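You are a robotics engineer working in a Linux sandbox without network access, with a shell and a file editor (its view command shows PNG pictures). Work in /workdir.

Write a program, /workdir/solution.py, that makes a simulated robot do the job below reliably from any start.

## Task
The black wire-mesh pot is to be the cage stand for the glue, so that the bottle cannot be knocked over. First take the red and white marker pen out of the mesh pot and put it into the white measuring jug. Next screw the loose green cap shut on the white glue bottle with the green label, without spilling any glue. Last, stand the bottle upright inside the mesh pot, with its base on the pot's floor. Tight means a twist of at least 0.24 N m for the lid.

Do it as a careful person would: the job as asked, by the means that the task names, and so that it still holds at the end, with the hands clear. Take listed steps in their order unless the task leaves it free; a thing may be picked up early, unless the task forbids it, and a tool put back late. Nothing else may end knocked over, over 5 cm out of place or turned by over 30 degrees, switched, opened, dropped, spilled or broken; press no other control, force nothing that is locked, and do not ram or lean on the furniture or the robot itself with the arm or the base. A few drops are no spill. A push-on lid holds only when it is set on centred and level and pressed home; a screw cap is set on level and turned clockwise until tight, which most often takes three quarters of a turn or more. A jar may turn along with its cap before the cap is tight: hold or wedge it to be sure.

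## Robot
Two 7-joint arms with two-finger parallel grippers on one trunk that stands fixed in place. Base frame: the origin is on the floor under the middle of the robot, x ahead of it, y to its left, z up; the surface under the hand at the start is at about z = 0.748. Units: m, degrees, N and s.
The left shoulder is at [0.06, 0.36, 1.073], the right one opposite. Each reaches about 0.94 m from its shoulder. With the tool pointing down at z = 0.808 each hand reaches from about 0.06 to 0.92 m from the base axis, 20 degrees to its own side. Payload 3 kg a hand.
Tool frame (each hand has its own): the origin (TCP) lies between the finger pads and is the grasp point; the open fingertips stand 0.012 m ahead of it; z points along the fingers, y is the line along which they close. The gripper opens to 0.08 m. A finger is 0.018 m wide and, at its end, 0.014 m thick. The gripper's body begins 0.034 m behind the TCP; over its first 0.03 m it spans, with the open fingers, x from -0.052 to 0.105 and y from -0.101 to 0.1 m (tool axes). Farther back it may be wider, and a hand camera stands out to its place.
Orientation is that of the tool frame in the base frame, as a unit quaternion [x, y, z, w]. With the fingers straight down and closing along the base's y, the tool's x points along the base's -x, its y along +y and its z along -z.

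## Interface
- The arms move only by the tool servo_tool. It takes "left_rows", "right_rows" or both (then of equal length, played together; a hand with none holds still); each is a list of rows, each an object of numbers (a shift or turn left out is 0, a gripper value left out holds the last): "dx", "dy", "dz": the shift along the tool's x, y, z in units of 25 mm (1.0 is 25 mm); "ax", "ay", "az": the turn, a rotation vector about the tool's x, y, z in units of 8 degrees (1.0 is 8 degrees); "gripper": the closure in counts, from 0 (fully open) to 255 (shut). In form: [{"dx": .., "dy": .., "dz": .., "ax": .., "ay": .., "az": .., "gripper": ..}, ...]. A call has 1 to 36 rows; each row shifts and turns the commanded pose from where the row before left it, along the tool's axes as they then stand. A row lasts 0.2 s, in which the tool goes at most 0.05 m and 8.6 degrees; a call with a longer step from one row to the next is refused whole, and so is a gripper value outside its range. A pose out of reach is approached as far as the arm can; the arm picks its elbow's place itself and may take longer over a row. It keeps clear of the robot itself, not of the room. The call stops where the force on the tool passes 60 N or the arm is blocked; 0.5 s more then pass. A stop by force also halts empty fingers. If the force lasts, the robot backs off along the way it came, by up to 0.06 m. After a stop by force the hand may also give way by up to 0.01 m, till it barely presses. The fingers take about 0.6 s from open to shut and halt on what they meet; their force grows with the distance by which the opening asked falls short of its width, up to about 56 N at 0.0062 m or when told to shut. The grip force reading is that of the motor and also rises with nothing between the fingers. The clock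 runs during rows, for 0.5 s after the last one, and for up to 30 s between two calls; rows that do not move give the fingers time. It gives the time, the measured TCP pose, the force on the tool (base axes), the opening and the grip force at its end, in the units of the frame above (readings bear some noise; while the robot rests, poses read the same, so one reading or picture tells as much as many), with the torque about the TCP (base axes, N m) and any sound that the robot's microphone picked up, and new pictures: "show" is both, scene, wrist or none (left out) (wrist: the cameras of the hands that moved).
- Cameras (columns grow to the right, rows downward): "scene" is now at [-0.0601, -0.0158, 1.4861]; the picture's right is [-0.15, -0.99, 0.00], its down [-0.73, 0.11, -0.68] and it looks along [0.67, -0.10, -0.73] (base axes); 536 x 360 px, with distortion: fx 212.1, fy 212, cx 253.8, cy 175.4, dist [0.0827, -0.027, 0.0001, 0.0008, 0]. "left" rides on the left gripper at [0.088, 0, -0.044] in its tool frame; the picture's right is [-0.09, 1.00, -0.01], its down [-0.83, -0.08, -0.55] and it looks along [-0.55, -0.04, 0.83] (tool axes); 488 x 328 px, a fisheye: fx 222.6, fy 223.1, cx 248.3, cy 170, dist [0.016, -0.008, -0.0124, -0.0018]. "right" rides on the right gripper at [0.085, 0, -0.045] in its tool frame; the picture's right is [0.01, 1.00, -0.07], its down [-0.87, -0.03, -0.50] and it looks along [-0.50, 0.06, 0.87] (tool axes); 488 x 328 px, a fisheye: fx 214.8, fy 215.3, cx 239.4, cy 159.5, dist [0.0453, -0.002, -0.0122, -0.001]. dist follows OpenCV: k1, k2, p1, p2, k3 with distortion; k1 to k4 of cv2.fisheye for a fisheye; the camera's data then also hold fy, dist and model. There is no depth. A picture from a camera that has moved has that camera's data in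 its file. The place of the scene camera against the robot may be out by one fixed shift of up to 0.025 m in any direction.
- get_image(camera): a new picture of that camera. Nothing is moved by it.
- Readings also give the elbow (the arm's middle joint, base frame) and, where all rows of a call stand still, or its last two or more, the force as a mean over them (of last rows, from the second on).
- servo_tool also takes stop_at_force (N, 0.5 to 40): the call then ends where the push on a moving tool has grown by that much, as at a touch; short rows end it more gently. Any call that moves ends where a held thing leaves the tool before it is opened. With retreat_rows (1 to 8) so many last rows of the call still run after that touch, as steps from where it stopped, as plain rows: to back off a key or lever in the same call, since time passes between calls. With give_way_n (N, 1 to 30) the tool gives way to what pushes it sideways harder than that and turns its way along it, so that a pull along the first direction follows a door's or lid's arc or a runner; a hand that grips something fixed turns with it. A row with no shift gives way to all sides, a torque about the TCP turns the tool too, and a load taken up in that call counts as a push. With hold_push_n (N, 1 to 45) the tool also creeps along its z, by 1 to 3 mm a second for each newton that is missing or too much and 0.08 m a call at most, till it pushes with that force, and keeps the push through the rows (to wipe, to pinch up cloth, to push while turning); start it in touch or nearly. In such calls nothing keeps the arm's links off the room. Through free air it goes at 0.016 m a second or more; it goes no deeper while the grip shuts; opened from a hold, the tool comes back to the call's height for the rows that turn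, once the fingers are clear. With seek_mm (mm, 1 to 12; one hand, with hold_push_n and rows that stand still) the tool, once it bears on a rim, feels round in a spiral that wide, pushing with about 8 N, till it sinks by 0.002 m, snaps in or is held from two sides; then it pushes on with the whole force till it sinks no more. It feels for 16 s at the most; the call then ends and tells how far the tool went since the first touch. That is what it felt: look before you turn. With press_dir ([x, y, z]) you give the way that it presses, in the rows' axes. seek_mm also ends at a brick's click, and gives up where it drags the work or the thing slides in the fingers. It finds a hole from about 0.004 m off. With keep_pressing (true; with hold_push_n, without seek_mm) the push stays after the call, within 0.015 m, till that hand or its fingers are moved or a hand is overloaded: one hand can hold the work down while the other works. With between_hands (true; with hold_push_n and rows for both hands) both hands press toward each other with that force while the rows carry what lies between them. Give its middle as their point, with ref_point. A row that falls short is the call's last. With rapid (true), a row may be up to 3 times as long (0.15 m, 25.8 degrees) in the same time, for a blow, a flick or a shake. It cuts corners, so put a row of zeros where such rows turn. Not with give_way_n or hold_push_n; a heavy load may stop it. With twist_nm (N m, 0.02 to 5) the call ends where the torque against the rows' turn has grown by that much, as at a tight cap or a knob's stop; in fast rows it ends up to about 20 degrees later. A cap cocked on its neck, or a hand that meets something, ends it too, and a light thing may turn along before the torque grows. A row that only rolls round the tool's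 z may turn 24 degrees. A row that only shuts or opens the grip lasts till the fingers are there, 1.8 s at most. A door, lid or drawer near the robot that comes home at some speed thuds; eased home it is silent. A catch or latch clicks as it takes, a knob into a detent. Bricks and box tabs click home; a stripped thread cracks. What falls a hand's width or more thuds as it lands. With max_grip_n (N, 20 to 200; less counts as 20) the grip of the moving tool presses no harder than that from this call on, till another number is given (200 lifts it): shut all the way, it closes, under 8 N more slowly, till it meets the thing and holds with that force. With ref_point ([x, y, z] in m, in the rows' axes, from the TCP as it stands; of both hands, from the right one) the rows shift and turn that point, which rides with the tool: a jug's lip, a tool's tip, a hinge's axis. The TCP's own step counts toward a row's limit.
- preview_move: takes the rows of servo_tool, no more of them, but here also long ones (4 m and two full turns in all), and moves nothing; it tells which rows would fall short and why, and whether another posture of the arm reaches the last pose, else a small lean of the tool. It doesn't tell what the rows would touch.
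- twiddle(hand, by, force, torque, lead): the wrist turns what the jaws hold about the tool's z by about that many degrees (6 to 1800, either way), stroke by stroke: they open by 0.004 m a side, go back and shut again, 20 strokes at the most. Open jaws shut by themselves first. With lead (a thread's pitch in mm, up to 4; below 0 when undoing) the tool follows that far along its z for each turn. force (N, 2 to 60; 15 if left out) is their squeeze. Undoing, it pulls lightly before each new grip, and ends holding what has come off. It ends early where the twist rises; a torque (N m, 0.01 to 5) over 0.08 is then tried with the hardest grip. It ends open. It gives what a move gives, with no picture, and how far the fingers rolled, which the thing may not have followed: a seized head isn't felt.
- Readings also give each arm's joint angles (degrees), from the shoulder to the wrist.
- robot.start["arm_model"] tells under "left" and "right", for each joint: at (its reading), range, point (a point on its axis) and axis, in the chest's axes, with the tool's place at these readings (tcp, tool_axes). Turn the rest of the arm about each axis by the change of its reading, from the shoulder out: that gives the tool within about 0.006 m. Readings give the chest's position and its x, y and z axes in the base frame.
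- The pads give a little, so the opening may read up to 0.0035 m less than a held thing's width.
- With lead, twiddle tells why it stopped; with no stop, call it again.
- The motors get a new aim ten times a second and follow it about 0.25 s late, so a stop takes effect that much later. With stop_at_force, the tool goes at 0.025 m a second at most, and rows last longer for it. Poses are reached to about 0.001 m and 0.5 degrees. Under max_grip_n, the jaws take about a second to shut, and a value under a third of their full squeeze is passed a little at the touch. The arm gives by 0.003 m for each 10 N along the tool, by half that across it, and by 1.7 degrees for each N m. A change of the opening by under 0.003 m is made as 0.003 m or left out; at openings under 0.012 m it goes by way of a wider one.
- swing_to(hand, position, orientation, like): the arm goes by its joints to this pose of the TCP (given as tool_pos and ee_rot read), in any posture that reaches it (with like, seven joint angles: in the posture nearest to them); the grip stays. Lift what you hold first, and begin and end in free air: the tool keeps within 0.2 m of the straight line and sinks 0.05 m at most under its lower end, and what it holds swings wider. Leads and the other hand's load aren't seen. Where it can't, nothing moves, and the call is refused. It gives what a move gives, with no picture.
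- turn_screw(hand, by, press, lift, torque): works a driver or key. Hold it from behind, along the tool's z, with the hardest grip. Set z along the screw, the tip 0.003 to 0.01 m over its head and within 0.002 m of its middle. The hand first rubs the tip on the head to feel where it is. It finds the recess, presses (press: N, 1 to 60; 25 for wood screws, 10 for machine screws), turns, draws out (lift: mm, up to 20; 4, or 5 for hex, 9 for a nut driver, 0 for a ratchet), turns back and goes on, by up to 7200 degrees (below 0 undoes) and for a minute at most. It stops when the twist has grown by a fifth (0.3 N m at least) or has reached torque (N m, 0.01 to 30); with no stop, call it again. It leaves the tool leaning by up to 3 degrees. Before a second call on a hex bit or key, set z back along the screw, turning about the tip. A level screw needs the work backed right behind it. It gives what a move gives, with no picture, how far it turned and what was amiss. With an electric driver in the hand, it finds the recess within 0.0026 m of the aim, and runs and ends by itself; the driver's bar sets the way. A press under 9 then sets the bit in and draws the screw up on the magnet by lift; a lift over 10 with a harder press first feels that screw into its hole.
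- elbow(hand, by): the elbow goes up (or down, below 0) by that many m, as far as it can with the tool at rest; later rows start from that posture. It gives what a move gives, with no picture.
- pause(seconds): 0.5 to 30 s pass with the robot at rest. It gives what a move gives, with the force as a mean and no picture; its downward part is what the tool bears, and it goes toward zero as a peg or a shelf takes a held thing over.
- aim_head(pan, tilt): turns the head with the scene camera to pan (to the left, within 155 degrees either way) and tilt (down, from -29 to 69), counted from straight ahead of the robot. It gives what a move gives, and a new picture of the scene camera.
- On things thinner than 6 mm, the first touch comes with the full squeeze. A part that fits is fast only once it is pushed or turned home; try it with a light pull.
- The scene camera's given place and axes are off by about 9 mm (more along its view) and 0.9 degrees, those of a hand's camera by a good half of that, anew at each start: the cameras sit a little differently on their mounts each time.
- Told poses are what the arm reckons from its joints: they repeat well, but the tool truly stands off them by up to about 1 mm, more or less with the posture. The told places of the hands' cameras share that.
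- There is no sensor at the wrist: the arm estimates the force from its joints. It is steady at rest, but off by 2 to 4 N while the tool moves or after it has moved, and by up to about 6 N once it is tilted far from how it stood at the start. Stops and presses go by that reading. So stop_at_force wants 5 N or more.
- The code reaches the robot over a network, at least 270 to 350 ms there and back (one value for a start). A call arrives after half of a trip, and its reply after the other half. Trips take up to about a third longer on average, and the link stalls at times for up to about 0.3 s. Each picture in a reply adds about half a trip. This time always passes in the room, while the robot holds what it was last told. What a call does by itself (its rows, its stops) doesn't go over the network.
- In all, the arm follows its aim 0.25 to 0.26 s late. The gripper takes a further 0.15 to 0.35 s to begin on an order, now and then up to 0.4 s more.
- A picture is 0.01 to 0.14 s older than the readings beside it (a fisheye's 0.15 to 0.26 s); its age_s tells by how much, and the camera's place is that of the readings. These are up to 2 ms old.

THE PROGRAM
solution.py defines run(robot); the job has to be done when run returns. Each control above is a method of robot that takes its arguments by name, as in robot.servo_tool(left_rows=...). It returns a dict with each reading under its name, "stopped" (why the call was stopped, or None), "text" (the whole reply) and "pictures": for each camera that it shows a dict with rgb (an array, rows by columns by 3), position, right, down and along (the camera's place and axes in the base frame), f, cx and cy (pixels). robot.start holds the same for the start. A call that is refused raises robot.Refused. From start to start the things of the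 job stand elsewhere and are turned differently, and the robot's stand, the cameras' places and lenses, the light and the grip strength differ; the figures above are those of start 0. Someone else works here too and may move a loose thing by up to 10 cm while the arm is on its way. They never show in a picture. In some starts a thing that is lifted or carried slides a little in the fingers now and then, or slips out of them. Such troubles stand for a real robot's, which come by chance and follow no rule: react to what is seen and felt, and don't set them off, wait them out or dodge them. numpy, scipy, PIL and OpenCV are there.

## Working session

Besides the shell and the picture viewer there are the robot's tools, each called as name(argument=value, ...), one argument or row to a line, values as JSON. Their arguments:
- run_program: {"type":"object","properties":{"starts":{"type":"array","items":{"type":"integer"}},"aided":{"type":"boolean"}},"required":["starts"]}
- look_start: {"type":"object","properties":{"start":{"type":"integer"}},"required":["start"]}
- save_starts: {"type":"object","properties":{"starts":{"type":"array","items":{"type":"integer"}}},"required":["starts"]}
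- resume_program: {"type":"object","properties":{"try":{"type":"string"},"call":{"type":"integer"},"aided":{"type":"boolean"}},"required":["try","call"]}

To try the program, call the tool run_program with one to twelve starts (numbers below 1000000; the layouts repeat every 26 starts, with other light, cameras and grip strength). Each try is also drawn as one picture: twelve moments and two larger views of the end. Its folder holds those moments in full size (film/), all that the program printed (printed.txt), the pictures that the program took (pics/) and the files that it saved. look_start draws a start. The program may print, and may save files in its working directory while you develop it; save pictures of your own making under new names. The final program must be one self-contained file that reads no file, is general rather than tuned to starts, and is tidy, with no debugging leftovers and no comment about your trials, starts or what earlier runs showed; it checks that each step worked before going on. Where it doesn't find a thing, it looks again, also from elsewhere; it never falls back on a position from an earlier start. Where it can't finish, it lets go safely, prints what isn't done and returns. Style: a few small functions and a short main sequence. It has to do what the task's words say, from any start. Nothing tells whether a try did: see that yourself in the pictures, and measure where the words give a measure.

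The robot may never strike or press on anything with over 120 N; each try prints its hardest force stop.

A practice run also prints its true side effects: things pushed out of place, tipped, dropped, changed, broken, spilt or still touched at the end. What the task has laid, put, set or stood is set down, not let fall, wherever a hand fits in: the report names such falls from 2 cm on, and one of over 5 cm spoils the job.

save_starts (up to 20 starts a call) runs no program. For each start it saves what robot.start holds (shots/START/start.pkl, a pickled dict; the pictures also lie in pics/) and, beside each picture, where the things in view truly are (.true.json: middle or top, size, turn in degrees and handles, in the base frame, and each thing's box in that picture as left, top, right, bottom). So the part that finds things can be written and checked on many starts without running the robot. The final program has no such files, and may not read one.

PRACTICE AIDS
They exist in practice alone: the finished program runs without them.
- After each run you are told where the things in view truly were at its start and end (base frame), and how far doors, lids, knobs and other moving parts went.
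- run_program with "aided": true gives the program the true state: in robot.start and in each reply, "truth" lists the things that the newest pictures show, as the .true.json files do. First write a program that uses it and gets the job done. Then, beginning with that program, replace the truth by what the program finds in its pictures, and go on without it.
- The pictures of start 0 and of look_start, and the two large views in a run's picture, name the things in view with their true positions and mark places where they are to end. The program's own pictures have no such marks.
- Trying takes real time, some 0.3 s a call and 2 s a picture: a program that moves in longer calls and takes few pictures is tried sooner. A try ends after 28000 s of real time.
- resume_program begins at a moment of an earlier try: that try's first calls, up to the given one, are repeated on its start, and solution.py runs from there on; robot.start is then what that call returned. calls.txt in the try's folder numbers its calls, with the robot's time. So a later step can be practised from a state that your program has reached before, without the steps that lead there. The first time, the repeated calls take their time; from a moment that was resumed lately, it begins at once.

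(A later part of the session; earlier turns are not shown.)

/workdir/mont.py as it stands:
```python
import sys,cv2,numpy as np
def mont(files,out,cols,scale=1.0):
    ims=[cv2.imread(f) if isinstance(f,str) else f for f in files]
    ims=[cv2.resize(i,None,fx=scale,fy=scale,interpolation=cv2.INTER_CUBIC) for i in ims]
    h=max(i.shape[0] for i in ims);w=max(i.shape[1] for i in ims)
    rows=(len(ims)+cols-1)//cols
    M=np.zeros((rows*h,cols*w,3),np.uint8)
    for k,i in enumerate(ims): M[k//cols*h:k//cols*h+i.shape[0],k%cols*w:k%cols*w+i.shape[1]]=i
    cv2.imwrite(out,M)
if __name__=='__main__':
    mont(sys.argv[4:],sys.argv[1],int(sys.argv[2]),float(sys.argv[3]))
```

View /workdir/v/a.png

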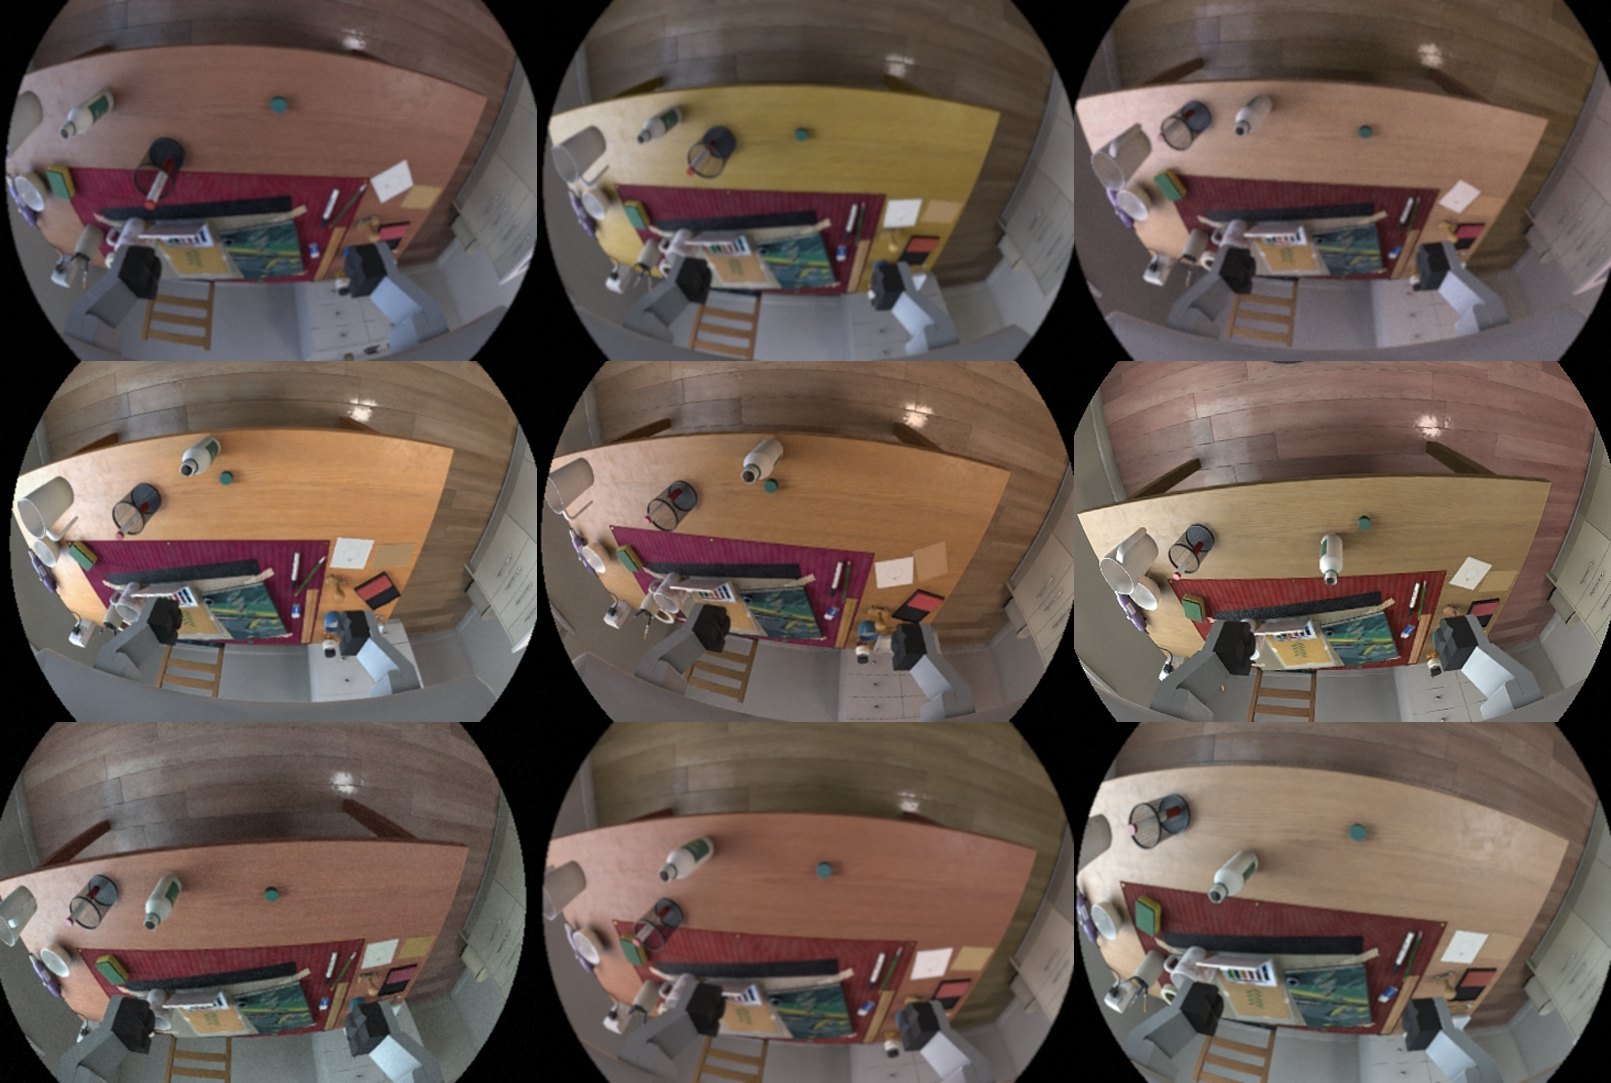

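View /workdir/v/b.png

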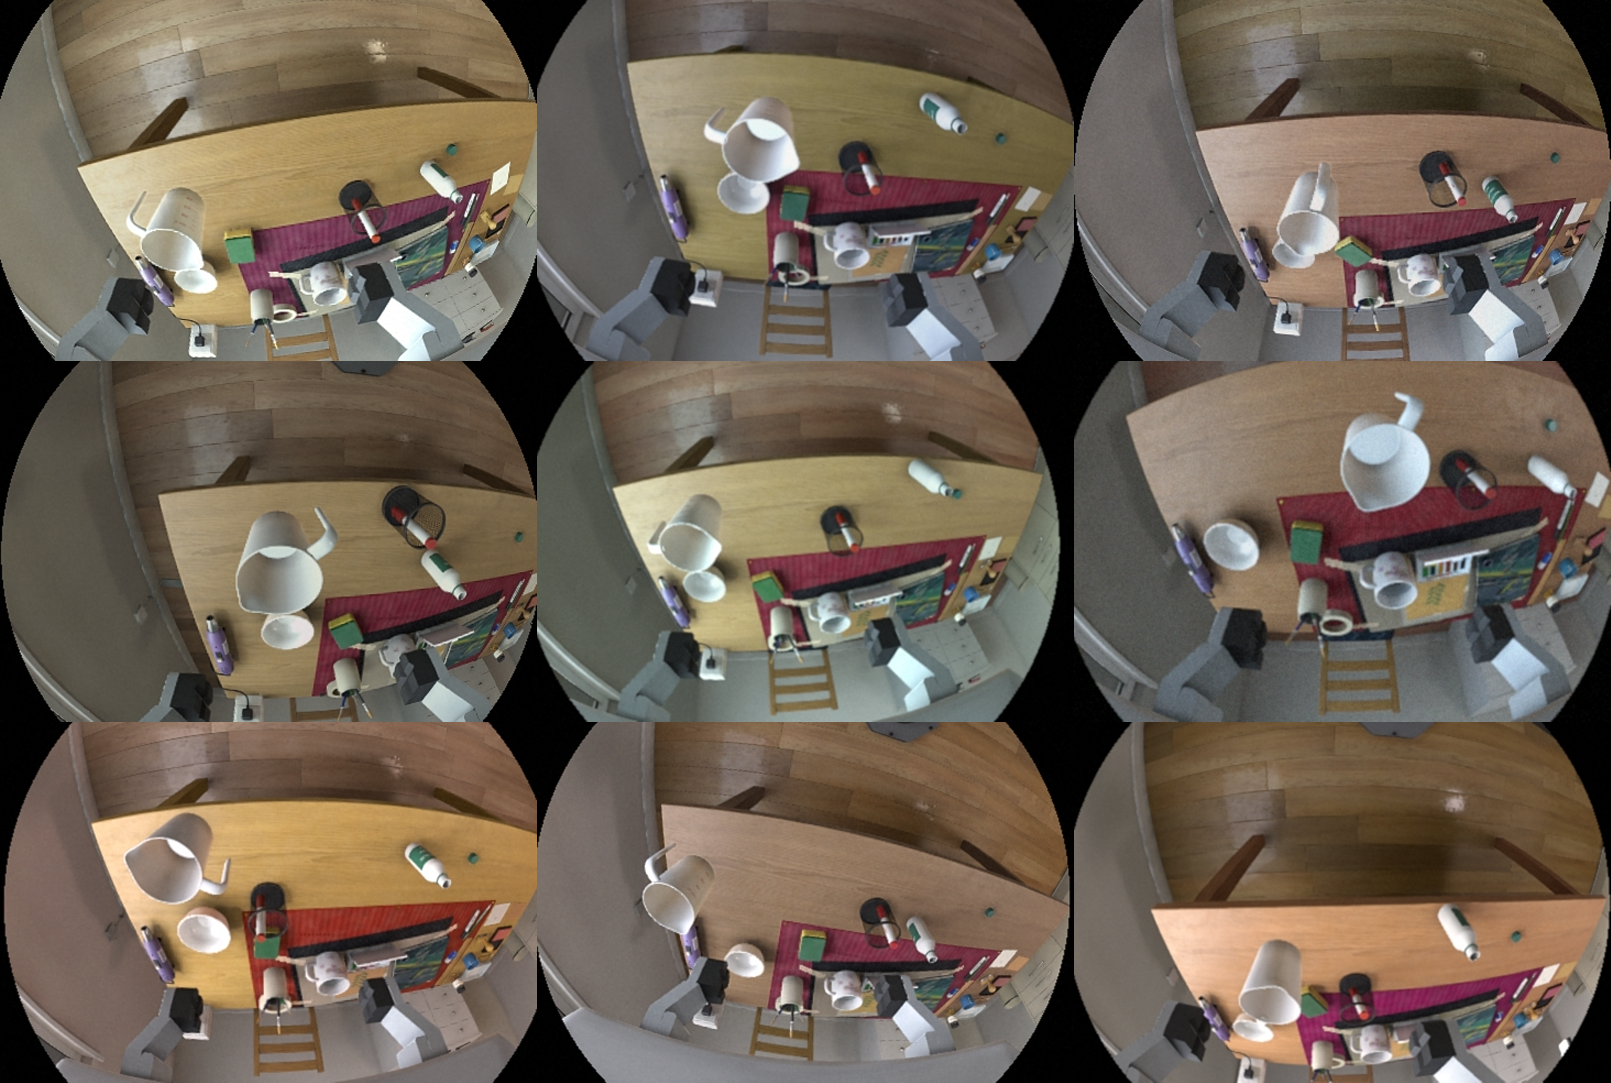

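```bash
cd /workdir; cat > base.py <<'E'
import pickle
import numpy as np, cv2
from scipy.spatial.transform import Rotation as Rot
DOWN=Rot.from_quat([0,1,0,0])
def Rz(a): return Rot.from_euler('z',a,degrees=True)
def Ry(a): return Rot.from_euler('y',a,degrees=True)
def Rx(a): return Rot.from_euler('x',a,degrees=True)
def orient(heading=0,lean=0,roll=0):
    return Rz(heading)*Ry(-lean)*DOWN*Rz(roll)
LOG=[]
class Arm:
    def __init__(s,robot,side):
        s.robot=robot;s.side=side;s.take(robot.start)
    def take(s,r):
        s.r=r;s.p=np.array(r[s.side+'_tool_pos']);s.R=Rot.from_quat(r[s.side+'_ee_rot']);s.w=r[s.side+'_gripper_width'];s.q=r[s.side+'_joint angles']
        s.F=np.array(r[s.side+'_contact_force']);s.M=np.array(r[s.side+'_moment'])
        return r
    def servo(s,rows,**k):
        return s.take(s.robot.servo_tool(**{s.side+'_rows':rows},**k))
    def move(s,p=None,R=None,step=0.04,turn=8,**k):
        p=s.p if p is None else np.array(p,float);R=s.R if R is None else R
        rv=(s.R.inv()*R).as_rotvec(degrees=True)
        n=int(max(1,np.ceil(np.linalg.norm(p-s.p)/step),np.ceil(np.linalg.norm(rv)/turn)))
        rows=[]
        for i in range(n):
            Ri=s.R*Rot.from_rotvec(rv*i/n,degrees=True)
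            d=Ri.inv().apply((p-s.p)/n)/0.025
            rows.append(dict(zip(('dx','dy','dz','ax','ay','az'),map(float,[*d,*(rv/n/8)]))))
        for i in range(0,n,36):
            r=s.servo(rows[i:i+36],**k)
            if r['stopped']: break
        print(s.side,'move',np.round(p,4),'err',np.round((s.p-p)*1000,1),round(np.degrees((s.R.inv()*R).magnitude()),2),'q',s.q,'F',s.F,'M',s.M,r['stopped'],'t',r['time_s'])
        return r
    def grip(s,w,**k):
        r=s.servo([{'gripper':float(np.clip(255*(1-w/0.08),0,255))},{},{}],**k)
        print(s.side,'grip',w,s.w,r[s.side+'_grip_force'],s.F,s.M,r['stopped'])
        return r
    def swing(s,p,R,like=None):
        k={} if like is None else {'like':list(map(float,like))}
        r=s.take(s.robot.swing_to(hand=s.side,position=list(map(float,p)),orientation=list(map(float,R.as_quat())),**k))
        print(s.side,'swing',np.round(p,4),'err',np.round((s.p-p)*1000,1),'q',s.q,r['stopped'],'t',r['time_s'])
        return r
    def look(s,cam=None,tag=''):
        r=s.robot.get_image(camera=cam or s.side)
        LOG.append((tag,r));pickle.dump(LOG,open('log.pkl','wb'))
        return r
def truth(r): return {t['name']:t for t in r['truth']}
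E
cat base.py > solution.py; cat >> solution.py <<'E'
def run(robot):
    L=Arm(robot,'left');R=Arm(robot,'right')
    print(robot.start['truth'])
    T=truth(robot.start)
    b=np.array(T['glue bottle']['centre']);z0=T['glue bottle']['foot_top_z'][0]
    c=np.array(T['lid']['centre']);m=np.array(T['marker pen']['centre']);j=np.array(T['measuring jug']['centre'])
    L.move([b[0],b[1],z0+0.2],DOWN);r=L.look();print(r.keys());print(r['text'])
    L.move([b[0],b[1],z0+0.15],DOWN);L.look()
    print(L.r['text'])
    L.move([b[0]+0.085,b[1],z0+0.17],DOWN);L.look()
    L.move([0.5,0.3,1.15],DOWN)
    R.move([m[0],m[1],z0+0.2],DOWN);R.look()
    R.move([m[0]+0.085,m[1],z0+0.2],DOWN);R.look()
    R.move([j[0],j[1],z0+0.25],DOWN);R.look()
    R.move([0.45,-0.05,1.1],DOWN)
    L.move([0.45,0.22,1.1],orient(-90,60,-0)*Rz(0));L.look()
    R.move([0.45,-0.05,1.1],orient(90));L.look()
    R.move([0.25,-0.05,1.4],orient(90))
    robot.aim_head(pan=0,tilt=5)
    R.move([0.25,-0.05,1.4],orient(0));R.look('scene')
E
```

```text
(no output)
```

run_program(
  starts=[0],
  aided=true,
)

```text
start 0: the program ran to its end; ended at 39 s after 22 calls; force stops 0; side effects: none; picture: runs/003_start0/film.png
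truly, at the start (base frame, m): marker pen middle [0.594, -0.051, 0.819], turned -5.0 degrees; measuring jug middle [0.573, -0.444, 0.82], turned -89.0 degrees; glue bottle middle [0.651, 0.17, 0.817], turned 13.0 degrees; lid middle [0.663, 0.232, 0.756], turned -83.0 degrees
truly, at the end (base frame, m): marker pen middle [0.594, -0.051, 0.819], turned -5.0 degrees; measuring jug middle [0.573, -0.444, 0.82], turned -89.0 degrees; glue bottle middle [0.651, 0.17, 0.817], turned 13.0 degrees; pen pot top [0.586, -0.066, 0.752], turned -112.0 degrees; pen pot middle [0.586, -0.066, 0.797], turned -112.0 degrees
truly, parts that move: paint box lid turns from 0 (shut) to 122 (open) degrees: 122 at the start, 122 to 122 on the way, 122 at the end; art book cover turns from 0 (shut) to 180 (open) degrees: -0 at the start, -0 to -0 on the way, -0 at the end
left move [0.651 0.17  0.898] err [-0.1  0.3  1.6] 0.49 q [9.7, 24.8, 8.5, 111.6, -5.2, 43.7, 20.8] F [-2.   0.6  1. ] M [-0.04 -0.01  0.1 ] None t 4.3
time_s: 4.3
left_tool_pos: [0.6509, 0.1703, 0.8996]
left_ee_rot: [0.003, 1.0, 0.0, 0.003]
left_contact_force: [-2.0, 0.6, 1.0]
left_moment: [-0.04, -0.01, 0.1]
left_gripper_width: 0.0801
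left_grip_force: 0.1
left_joint angles: [9.7, 24.8, 8.5, 111.6, -5.2, 43.7, 20.8]
left_elbow: [0.2621, 0.3131, 1.326]
right_tool_pos: [0.6191, -0.3055, 1.1928]
right_ee_rot: [0.0, 1.0, 0.0, 0.0]
right_contact_force: [-0.3, 0.5, 0.0]
right_moment: [-0.06, 0.05, 0.09]
right_gripper_width: 0.0801
right_grip_force: 0.0
right_joint angles: [3.4, -0.2, 2.2, 100.8, 0.0, 79.4, 5.5]
right_elbow: [0.1411, -0.3522, 1.3889]
left joints allow a turn about the tool's z of: [260.0, -130.0]
chest position: [-0.0002, -0.0, 1.0731]
chest axes: [[1.0, 0.0, 0.0002], [0.0, 1.0, 0.0], [-0.0002, 0.0, 1.0]]
head pan, tilt: [-8.7, 47.3]
left move [0.736 0.17  0.918] err [ 0.2  1.  -1.1] 0.16 q [9.6, 36.5, 7.4, 89.0, -5.4, 54.9, 18.7] F [-2.9  0.4  0.4] M [-0.07 -0.35  0.01] None t 6.3
left move [0.5  0.3  1.15] err [-0.3 -0.3 -0.2] 0.38 q [2.7, -21.1, 4.5, 129.2, 1.8, 71.6, 6.4] F [ 0.3  2.8 -0.4] M [-0.34 -0.16  0.04] None t 9.5
right move [ 0.594 -0.051  0.948] err [0.6 1.1 0.5] 0.11 q [18.6, 20.3, 12.3, 110.7, -5.7, 49.7, 33.8] F [-0.7 -0.4 -0.6] M [-0.09 -0.1   0.13] None t 12.2
right move [ 0.679 -0.051  0.948] err [ 0.  -1.4 -1. ] 0.26 q [17.7, 32.6, 10.6, 91.2, -6.6, 57.0, 30.2] F [ 0.3  0.5 -1.4] M [-0.34  0.03  0.1 ] None t 14.3
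right move [ 0.573 -0.444  0.998] err [-1.7  0.3 -1.1] 0.2 q [-7.2, 0.2, -2.2, 130.0, 0.2, 49.7, -9.6] F [ 0.  -0.8 -0.7] M [0.13 0.33 0.06] None t 18.0
right move [ 0.45 -0.05  1.1 ] err [ 1.5  0.3 -0.7] 0.28 q [13.0, -10.3, 24.2, 125.0, 4.4, 64.5, 35.1] F [ 1.  -0.8 -2.7] M [0.02 0.23 0.07] None t 21.8
left move [0.45 0.22 1.1 ] err [-1.1 -0.1  0.5] 0.12 q [44.0, -32.3, -41.8, 150.0, 47.3, 58.3, -111.4] F [-1.6  0.9 -2. ] M [-0.36  0.16  0.24] None t 25.5
right move [ 0.45 -0.05  1.1 ] err [0.9 0.  0.6] 0.11 q [20.5, -10.1, 17.0, 125.1, 3.3, 64.6, -54.2] F [-0.6  0.6 -0.9] M [-0.21 -0.01  0.03] None t 29.4
right move [ 0.25 -0.05  1.4 ] err [-0.6  0.3  0. ] 0.2 q [26.2, -27.0, 20.2, 93.7, 9.7, 111.4, -41.9] F [ 0.3  0.1 -2.5] M [-0.08  0.    0.03] None t 32.9
right move [ 0.25 -0.05  1.4 ] err [ 0.2 -0.3 -0.1] 0.28 q [3.1, -32.3, 31.9, 92.8, 17.8, 114.3, 38.6] F [-0.8 -0.6 -1. ] M [-0.02  0.05  0.11] None t 38.3
```

```bash
cd /workdir; ls runs/003_start0 runs/003_start0/*/; head -c 2500 runs/003_start0/printed.txt; cat runs/003_start0/calls.txt | head -5; python3 mont.py v/a.png 3 1.3 runs/003_start0/pics/0{0[1-9],[1-9][0-9]}_*.png
```

```text
runs/003_start0:
calls.txt
film
film.png
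log.pkl
pics
printed.txt
solution.py

runs/003_start0/film/:
00_0s.png
01_6s.png
02_6s.png
03_12s.png
04_18s.png
05_25s.png
06_25s.png
07_33s.png
08_35s.png
09_39s.png
10_39s.png
11_39s.png

runs/003_start0/pics/:
000_left.json
000_left.png
000_right.json
000_right.png
000_scene.json
000_scene.png
002_left.json
002_left.png
004_left.json
004_left.png
007_left.json
007_left.png
011_right.json
011_right.png
013_right.json
013_right.png
016_right.json
016_right.png
020_left.json
020_left.png
022_left.json
022_left.png
025_scene.json
025_scene.png
027_scene.json
027_scene.png
[{'name': 'marker pen', 'centre': [0.594, -0.051, 0.819], 'size': [0.135, 0.02, 0.018], 'yaw': -5.0, 'tilt': 90, 'foot_top_z': [0.751, 0.887]}, {'name': 'measuring jug', 'centre': [0.573, -0.444, 0.82], 'size': [0.173, 0.12, 0.145], 'yaw': -89.0, 'tilt': 0, 'foot_top_z': [0.748, 0.893], 'handles': [[0.574, -0.525, 0.827]]}, {'name': 'glue bottle', 'centre': [0.651, 0.17, 0.817], 'size': [0.048, 0.048, 0.138], 'yaw': 13.0, 'tilt': 0, 'foot_top_z': [0.748, 0.886]}, {'name': 'lid', 'centre': [0.663, 0.232, 0.756], 'size': [0.028, 0.028, 0.016], 'yaw': -83.0, 'tilt': 0, 'foot_top_z': [0.748, 0.764]}]
left move [0.651 0.17  0.948] err [ 0.3 -0.7 -0.8] 0.26 q [9.4, 20.7, 9.1, 109.9, -4.1, 50.0, 20.6] F [-0.6  0.6  1.2] M [-0.21  0.14  0.2 ] None t 2.3
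dict_keys(['stopped', 'text', 'taken', 'truth', 'pictures'])
taken
left move [0.651 0.17  0.898] err [-0.1  0.3  1.6] 0.49 q [9.7, 24.8, 8.5, 111.6, -5.2, 43.7, 20.8] F [-2.   0.6  1. ] M [-0.04 -0.01  0.1 ] None t 4.3
time_s: 4.3
left_tool_pos: [0.6509, 0.1703, 0.8996]
left_ee_rot: [0.003, 1.0, 0.0, 0.003]
left_contact_force: [-2.0, 0.6, 1.0]
left_moment: [-0.04, -0.01, 0.1]
left_gripper_width: 0.0801
left_grip_force: 0.1
left_joint angles: [9.7, 24.8, 8.5, 111.6, -5.2, 43.7, 20.8]
left_elbow: [0.2621, 0.3131, 1.326]
right_tool_pos: [0.6191, -0.3055, 1.1928]
right_ee_rot: [0.0, 1.0, 0.0, 0.0]
right_contact_force: [-0.3, 0.5, 0.0]
right_moment: [-0.06, 0.05, 0.09]
right_gripper_width: 0.0801
right_grip_force: 0.0
right_joint angles: [3.4, -0.2, 2.2, 100.8, 0.0, 79.4, 5.5]
right_elbow: [0.1411, -0.3522, 1.3889]
left joints allow a turn about the tool's z of: [260.0, -130.0]
chest position: [-0.0002, -0.0, 1.0731]
chest axes: [[1.0, 0.0, 0.0002], [0.0, 1.0, 0.0], [-0.0002, 0.0, 1.0]]
head pan, tilt: [-8.7, 47.3]
left move [0.736 0.17  0.918] err [ 0.2  1.  -1.1] 0.16 q [9.6, 36.5, 7.4, 89.0, -5.4, 54.9, 18.7] F [-2.9  0.4  0.4] M [-0.07 -0.35  0.01] None t 6.3
left move [0.5  0.3  1.15] err [-0.3 -0.3 -0.2] 0.38 q [2.7, -21.1, 4.5, 129.2, 1.8, 71.6, 6.4] F [ 0.3  2.8 -0.4] M [-0.34 -0.16  0.04] None t 9.5
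right move [ 0.594 -0.051  0.948] err [0.6 1.1 0.5] 0.11 q [18.6, 20.3, 12.3, 110.7, -5.7, 49.7, 33.8] F [-0.7 -0.4 -0.6] M [-0.09 -0.1   0.13] None t 12.2
right move [ 0.679 -0.051  0.948] err [ 0.  -1.4 -1. ] 0.26 q [17.7, 32.6, 10.6, 91.2, -6.6, 57.0, 30.2] F [ 0.3  0.5 -1.4] M [-0.34  0.03  0.1 ] None t 14.3
right move [ 0.573 -0.444  0.998] err [-1.7  0.3 -1.1] 0.2 q [-7.2, 0.2, -2.2, 130.0, 0.2, 49.7, -9.6] F 1 2.3 s servo_tool
2 2.7 s get_image
3 4.3 s servo_tool
4 4.7 s get_image
5 6.3 s servo_tool
```

View /workdir/runs/003_start0/film.png

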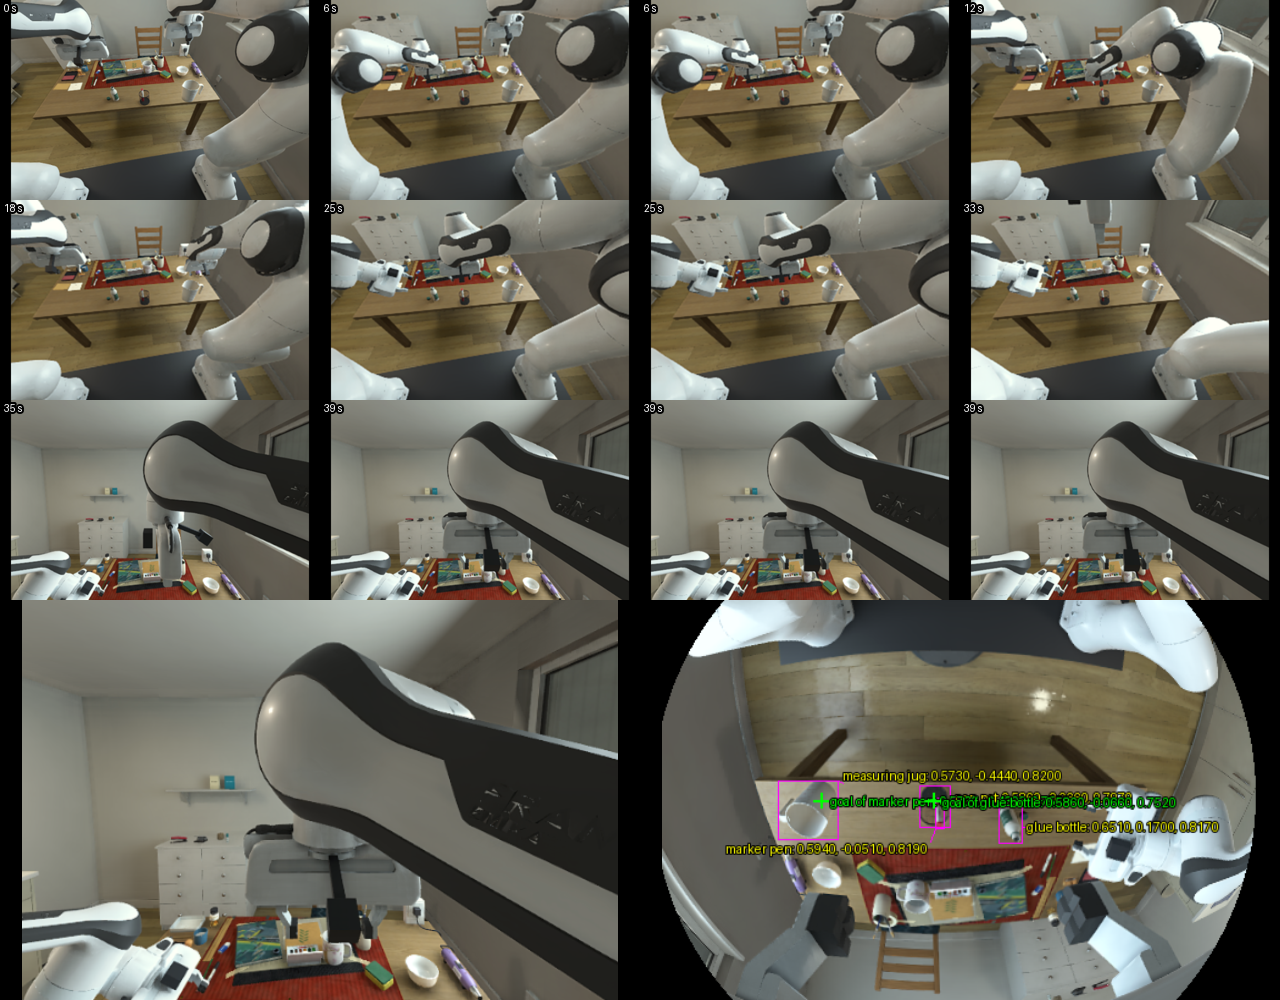

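View /workdir/v/a.png

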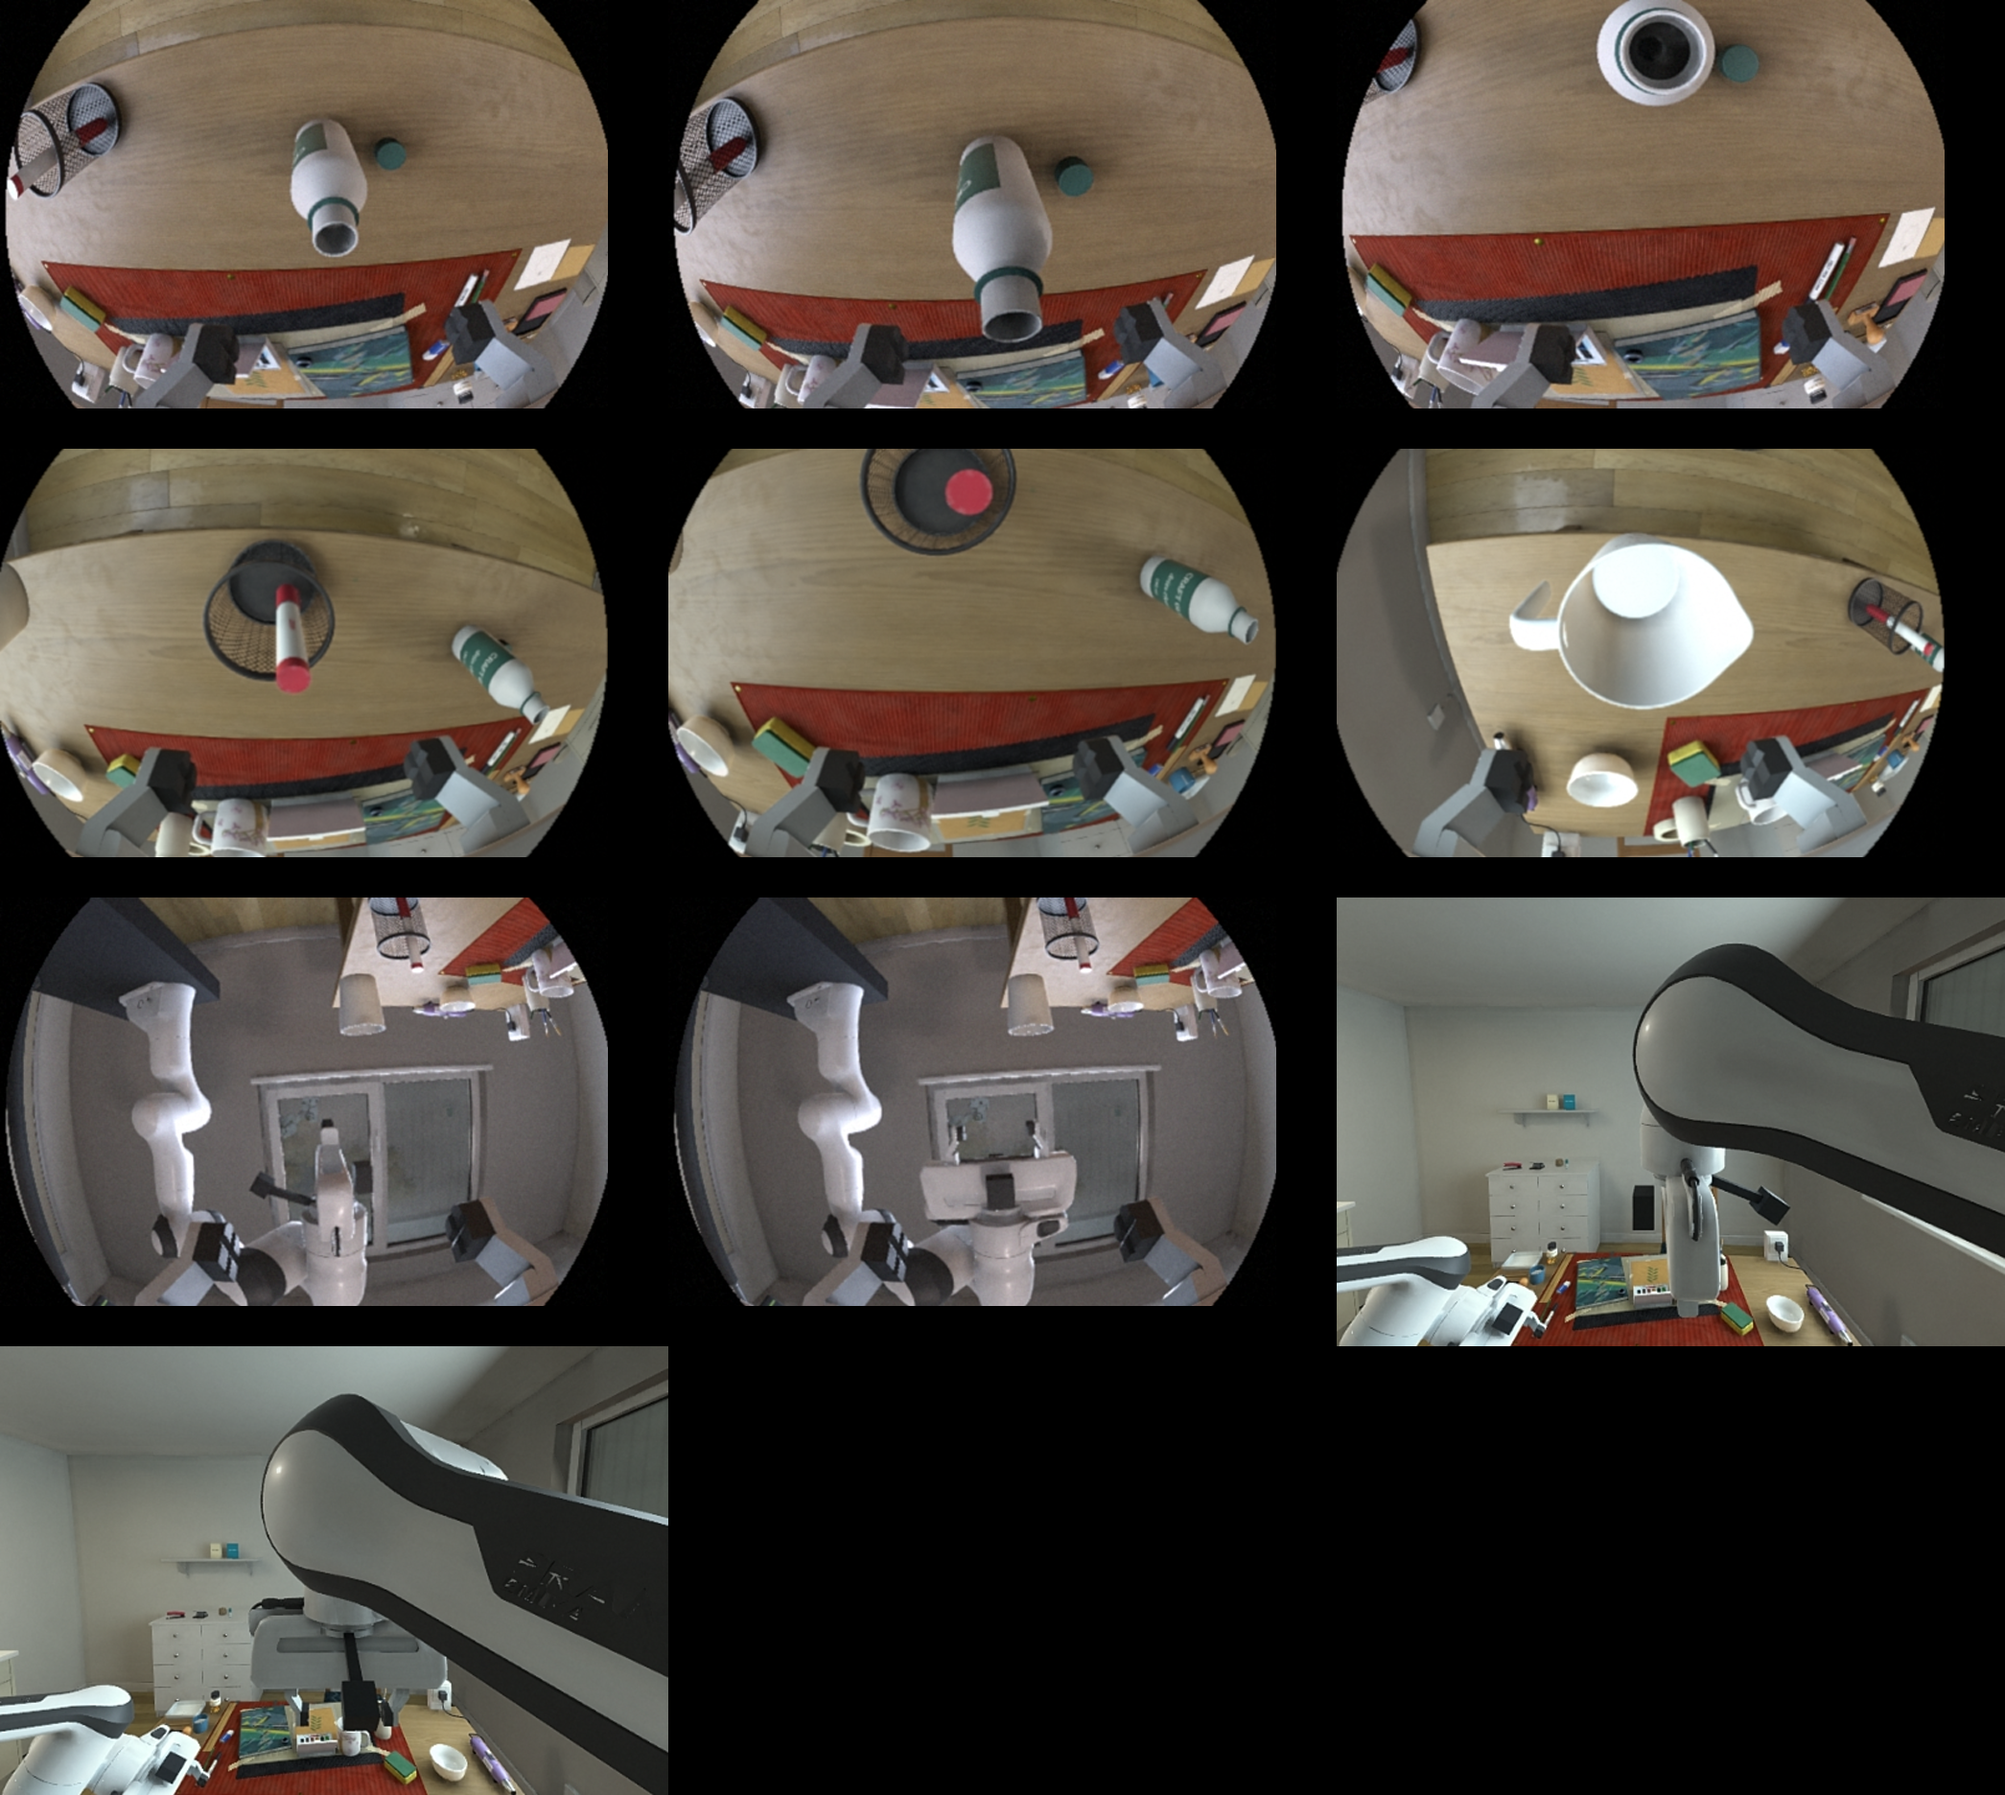

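```bash
cd /workdir; cat >> base.py <<'E'
from scipy.optimize import least_squares
class Kin:
    def __init__(s,start,side):
        m=start['arm_model'][side];A=np.array(start['chest axes']);c=np.array(start['chest position'])
        s.at=np.array(m['at']);s.lo,s.hi=np.array(m['range']).T
        s.pt=np.array(m['point'])@A+c;s.ax=np.array(m['axis'])@A;s.ax/=np.linalg.norm(s.ax,axis=1)[:,None]
        s.tcp=np.array(m['tcp'])@A+c;s.tool=(np.array(m['tool_axes'])@A).T
    def fk(s,q):
        R=np.eye(3);t=np.zeros(3);P=[];X=[]
        for p,a,T in zip(s.pt,s.ax,Rot.from_rotvec(s.ax*np.radians(q-s.at)[:,None]).as_matrix()):
            P.append(R@p+t);X.append(R@a)
            t=t+R@(p-T@p);R=R@T
        return R@s.tcp+t,R@s.tool,np.array(P),np.array(X)
    def ik(s,p,R,q,margin=5):
        q=np.array(q,float);M=R.as_matrix()
        for i in range(60):
            t,T,P,X=s.fk(q)
            e=np.r_[p-t,0.3*cv2.Rodrigues(M@T.T)[0].ravel()]
            if np.linalg.norm(e)<5e-4: return q
            J=np.r_[np.cross(X,t-P).T,0.3*X.T]
            d=np.degrees(J.T@np.linalg.solve(J@J.T+2e-4*np.eye(6),e))
            q=np.clip(q+d*min(1,15/abs(d).max()),s.lo+margin,s.hi-margin)
        return None
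E
cat > t1.py <<'E'
from base import *
np.set_printoptions(precision=3,suppress=True,linewidth=150)
A=[]
for s in range(40):
    d=pickle.load(open(f'shots/{s}/start.pkl','rb'))
    for h in('left','right'):
        R=Rot.from_quat(d[h+'_ee_rot']);c=d['pictures'][h]
        A.append([*R.inv().apply(c['position']-d[h+'_tool_pos']),*R.inv().apply(c['along']),c['f'],*c['rgb'].shape[:2],c['model']=='fisheye'])
A=np.array(A);print(A.min(0),A.max(0),A.mean(0),sep='\n')
K=Kin(d,'right')
for p in [(0.6,-0.1),(0.65,0.05),(0.65,0.17),(0.7,0.1),(0.6,0.25)]:
  for h in (-30,-15,0,15,30,75,90,105):
    R=orient(h,85,180)
    for sg in (1,-1):
        q=K.ik(np.array([*p,0.81]),R,[40,40,0,100,130*sg,70,0])
        if q is not None: P=K.fk(q)[2];print(p,h,q.round(),P[3],P[4])
E
python3 t1.py
```

```text
[  0.082  -0.007  -0.049  -0.628  -0.067   0.775 202.6   328.    488.      1.   ]
[  0.095   0.007  -0.042  -0.488   0.069   0.871 238.2   328.    488.      1.   ]
[  0.089  -0.001  -0.046  -0.559   0.002   0.826 221.691 328.    488.      1.   ]
(0.6, -0.1) -30 [  42.   44.    1.  116. -105.   80.  -19.] [ 0.265 -0.172  1.244] [ 0.413 -0.026  0.911]
(0.6, -0.1) -15 [  42.   40.   -2.  124. -122.   75.  -13.] [ 0.26  -0.182  1.261] [ 0.403 -0.067  0.914]
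(0.6, -0.1) 0 [  42.   38.   -6.  129. -141.   73.   -5.] [ 0.258 -0.192  1.271] [ 0.401 -0.108  0.915]
(0.6, -0.1) 75 [ 20.  43. -11. 120. 116.  84.  19.] [ 0.323 -0.28   1.25 ] [ 0.521 -0.285  0.911]
(0.6, -0.1) 90 [ 20.  47. -14. 111. 101.  91.  24.] [ 0.337 -0.282  1.228] [ 0.565 -0.299  0.908]
(0.6, -0.1) 105 [ 19.  53. -15. 100.  89.  99.  27.] [ 0.352 -0.283  1.199] [ 0.613 -0.303  0.906]
(0.65, 0.05) -30 [ 46.  60.   5.  84. -99.  83. -36.] [ 0.274 -0.129  1.16 ] [0.451 0.105 0.899]
(0.65, 0.05) -15 [  45.   54.    3.   95. -113.   73.  -29.] [ 0.272 -0.142  1.193] [0.446 0.06  0.905]
(0.65, 0.05) 0 [  44.   50.   -0.  103. -130.   66.  -20.] [ 0.271 -0.154  1.213] [0.451 0.019 0.91 ]
(0.65, 0.05) 15 [  44.   48.   -4.  107. -150.   61.  -10.] [ 0.271 -0.162  1.225] [ 0.462 -0.016  0.914]
(0.65, 0.05) 75 [ 28.  51.  -5. 101. 126.  70.  25.] [ 0.325 -0.224  1.207] [ 0.563 -0.133  0.908]
(0.65, 0.05) 90 [ 27.  56.  -8.  92. 110.  79.  32.] [ 0.338 -0.228  1.182] [ 0.603 -0.15   0.902]
(0.65, 0.05) 105 [ 26.  63. -10.  79.  97.  89.  39.] [ 0.353 -0.233  1.144] [ 0.648 -0.158  0.896]
(0.65, 0.17) -30 [ 52.  82.   9.  45. -97.  87. -54.] [ 0.248 -0.095  1.038] [0.44  0.209 0.879]
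(0.65, 0.17) -15 [  49.   68.    7.   69. -108.   76.  -43.] [ 0.263 -0.107  1.114] [0.44  0.163 0.892]
(0.65, 0.17) 0 [  48.   62.    4.   80. -122.   65.  -34.] [ 0.268 -0.121  1.151] [0.45  0.121 0.901]
(0.65, 0.17) 15 [  47.   58.    1.   86. -140.   56.  -23.] [ 0.272 -0.132  1.172] [0.467 0.085 0.909]
(0.65, 0.17) 30 [  50.   56.   -7.   89. -159.   50.   -6.] [ 0.264 -0.129  1.18 ] [0.483 0.062 0.915]
(0.65, 0.17) 75 [ 36.  59.  -1.  84. 132.  59.  27.] [ 0.316 -0.179  1.165] [ 0.559 -0.012  0.906]
(0.65, 0.17) 90 [ 35.  64.  -4.  76. 115.  68.  38.] [ 0.327 -0.184  1.139] [ 0.596 -0.03   0.898]
(0.65, 0.17) 105 [ 33.  72.  -7.  61. 102.  80.  47.] [ 0.34  -0.192  1.091] [ 0.64  -0.041  0.888]
(0.7, 0.1) -30 [ 46.  73.   6.  60. -99.  82. -48.] [ 0.281 -0.12   1.086] [0.493 0.144 0.887]
(0.7, 0.1) -15 [  44.   64.    4.   76. -112.   70.  -38.] [ 0.286 -0.133  1.137] [0.493 0.099 0.897]
(0.7, 0.1) 0 [  43.   59.    1.   85. -128.   60.  -28.] [ 0.288 -0.145  1.165] [0.501 0.058 0.905]
(0.7, 0.1) 15 [  43.   56.   -3.   89. -147.   53.  -16.] [ 0.29  -0.154  1.18 ] [0.514 0.025 0.912]
(0.7, 0.1) 75 [ 31.  60.  -5.  83. 126.  64.  32.] [ 0.334 -0.205  1.16 ] [ 0.603 -0.081  0.903]
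(0.7, 0.1) 90 [ 29.  66.  -8.  73. 111.  74.  41.] [ 0.347 -0.213  1.127] [ 0.642 -0.1    0.894]
(0.7, 0.1) 105 [ 26.  77. -10.  54.  99.  86.  50.] [ 0.358 -0.227  1.067] [ 0.686 -0.112  0.884]
(0.6, 0.25) -15 [  56.   79.   11.   50. -105.   80.  -53.] [ 0.229 -0.081  1.053] [0.387 0.235 0.881]
(0.6, 0.25) 0 [  53.   68.    8.   69. -117.   69.  -42.] [ 0.245 -0.094  1.115] [0.399 0.191 0.893]
(0.6, 0.25) 15 [  51.   63.    5.   78. -133.   59.  -32.] [ 0.253 -0.107  1.146] [0.419 0.153 0.903]
(0.6, 0.25) 30 [  51.   60.    2.   82. -152.   50.  -19.] [ 0.258 -0.115  1.16 ] [0.442 0.126 0.911]
(0.6, 0.25) 75 [ 41.  61.   3.  80. 138.  52.  23.] [ 0.295 -0.148  1.153] [0.515 0.067 0.909]
(0.6, 0.25) 90 [ 41.  65.  -1.  73. 119.  61.  36.] [ 0.305 -0.152  1.132] [0.548 0.05  0.899]
(0.6, 0.25) 105 [ 39.  73.  -4.  60. 105.  72.  47.] [ 0.316 -0.158  1.089] [0.59  0.039 0.888]
```

```bash
cd /workdir; cat base.py > solution.py; cat >> solution.py <<'E'
def extra(r):
    print('   >>',[l for l in r['text'].split('\n') if not l.startswith(('left_','right_','chest','head','time'))], {k:v for k,v in r.items() if not k.startswith(('left_','right_','chest','head','time','text','pictures','truth'))})
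def run(robot):
    L=Arm(robot,'left');R=Arm(robot,'right')
    T=truth(robot.start)
    b=np.array(T['glue bottle']['centre']);z0=T['glue bottle']['foot_top_z'][0]
    c=np.array(T['lid']['centre'])
    def tr(cam='left'):
        for n,t in truth(L.look(cam)).items():
            if n in('lid','glue bottle'): print('      ',t)
    L.move([c[0],c[1],z0+0.06],DOWN)
    for i in range(2): L.servo([{}]);print(L.p,L.F,L.M)
    for i in range(3): L.move([c[0],c[1],z0+0.06],DOWN)
    tr()
    L.move([c[0],c[1],z0+0.016],DOWN,step=0.015);L.move([c[0],c[1],z0+0.016],DOWN)
    extra(L.grip(0,max_grip_n=25));tr()
    L.move([c[0],c[1],z0+0.18],DOWN);tr()
    L.move([b[0],b[1],z0+0.165],DOWN);L.move([b[0],b[1],z0+0.165],DOWN);tr()
    extra(L.move([b[0],b[1],z0+0.13],DOWN,step=0.002,stop_at_force=5));tr()
    for i in range(3):
        extra(L.servo([{'az':-1}]*3,hold_push_n=5));print(L.p,L.F,L.M,L.q);tr()
    for i in range(8):
        extra(L.servo([{'az':1}]*5,hold_push_n=8,twist_nm=0.3));print(L.p,L.F,L.M,L.q);tr()
    extra(L.take(robot.twiddle(hand='left',by=360,force=30,torque=0.35,lead=3)));print(L.p,L.F,L.M,L.q);tr()
    L.grip(0.06)
    L.move(L.p+[0,0,0.05]);tr()
E
```

```text
(no output)
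```

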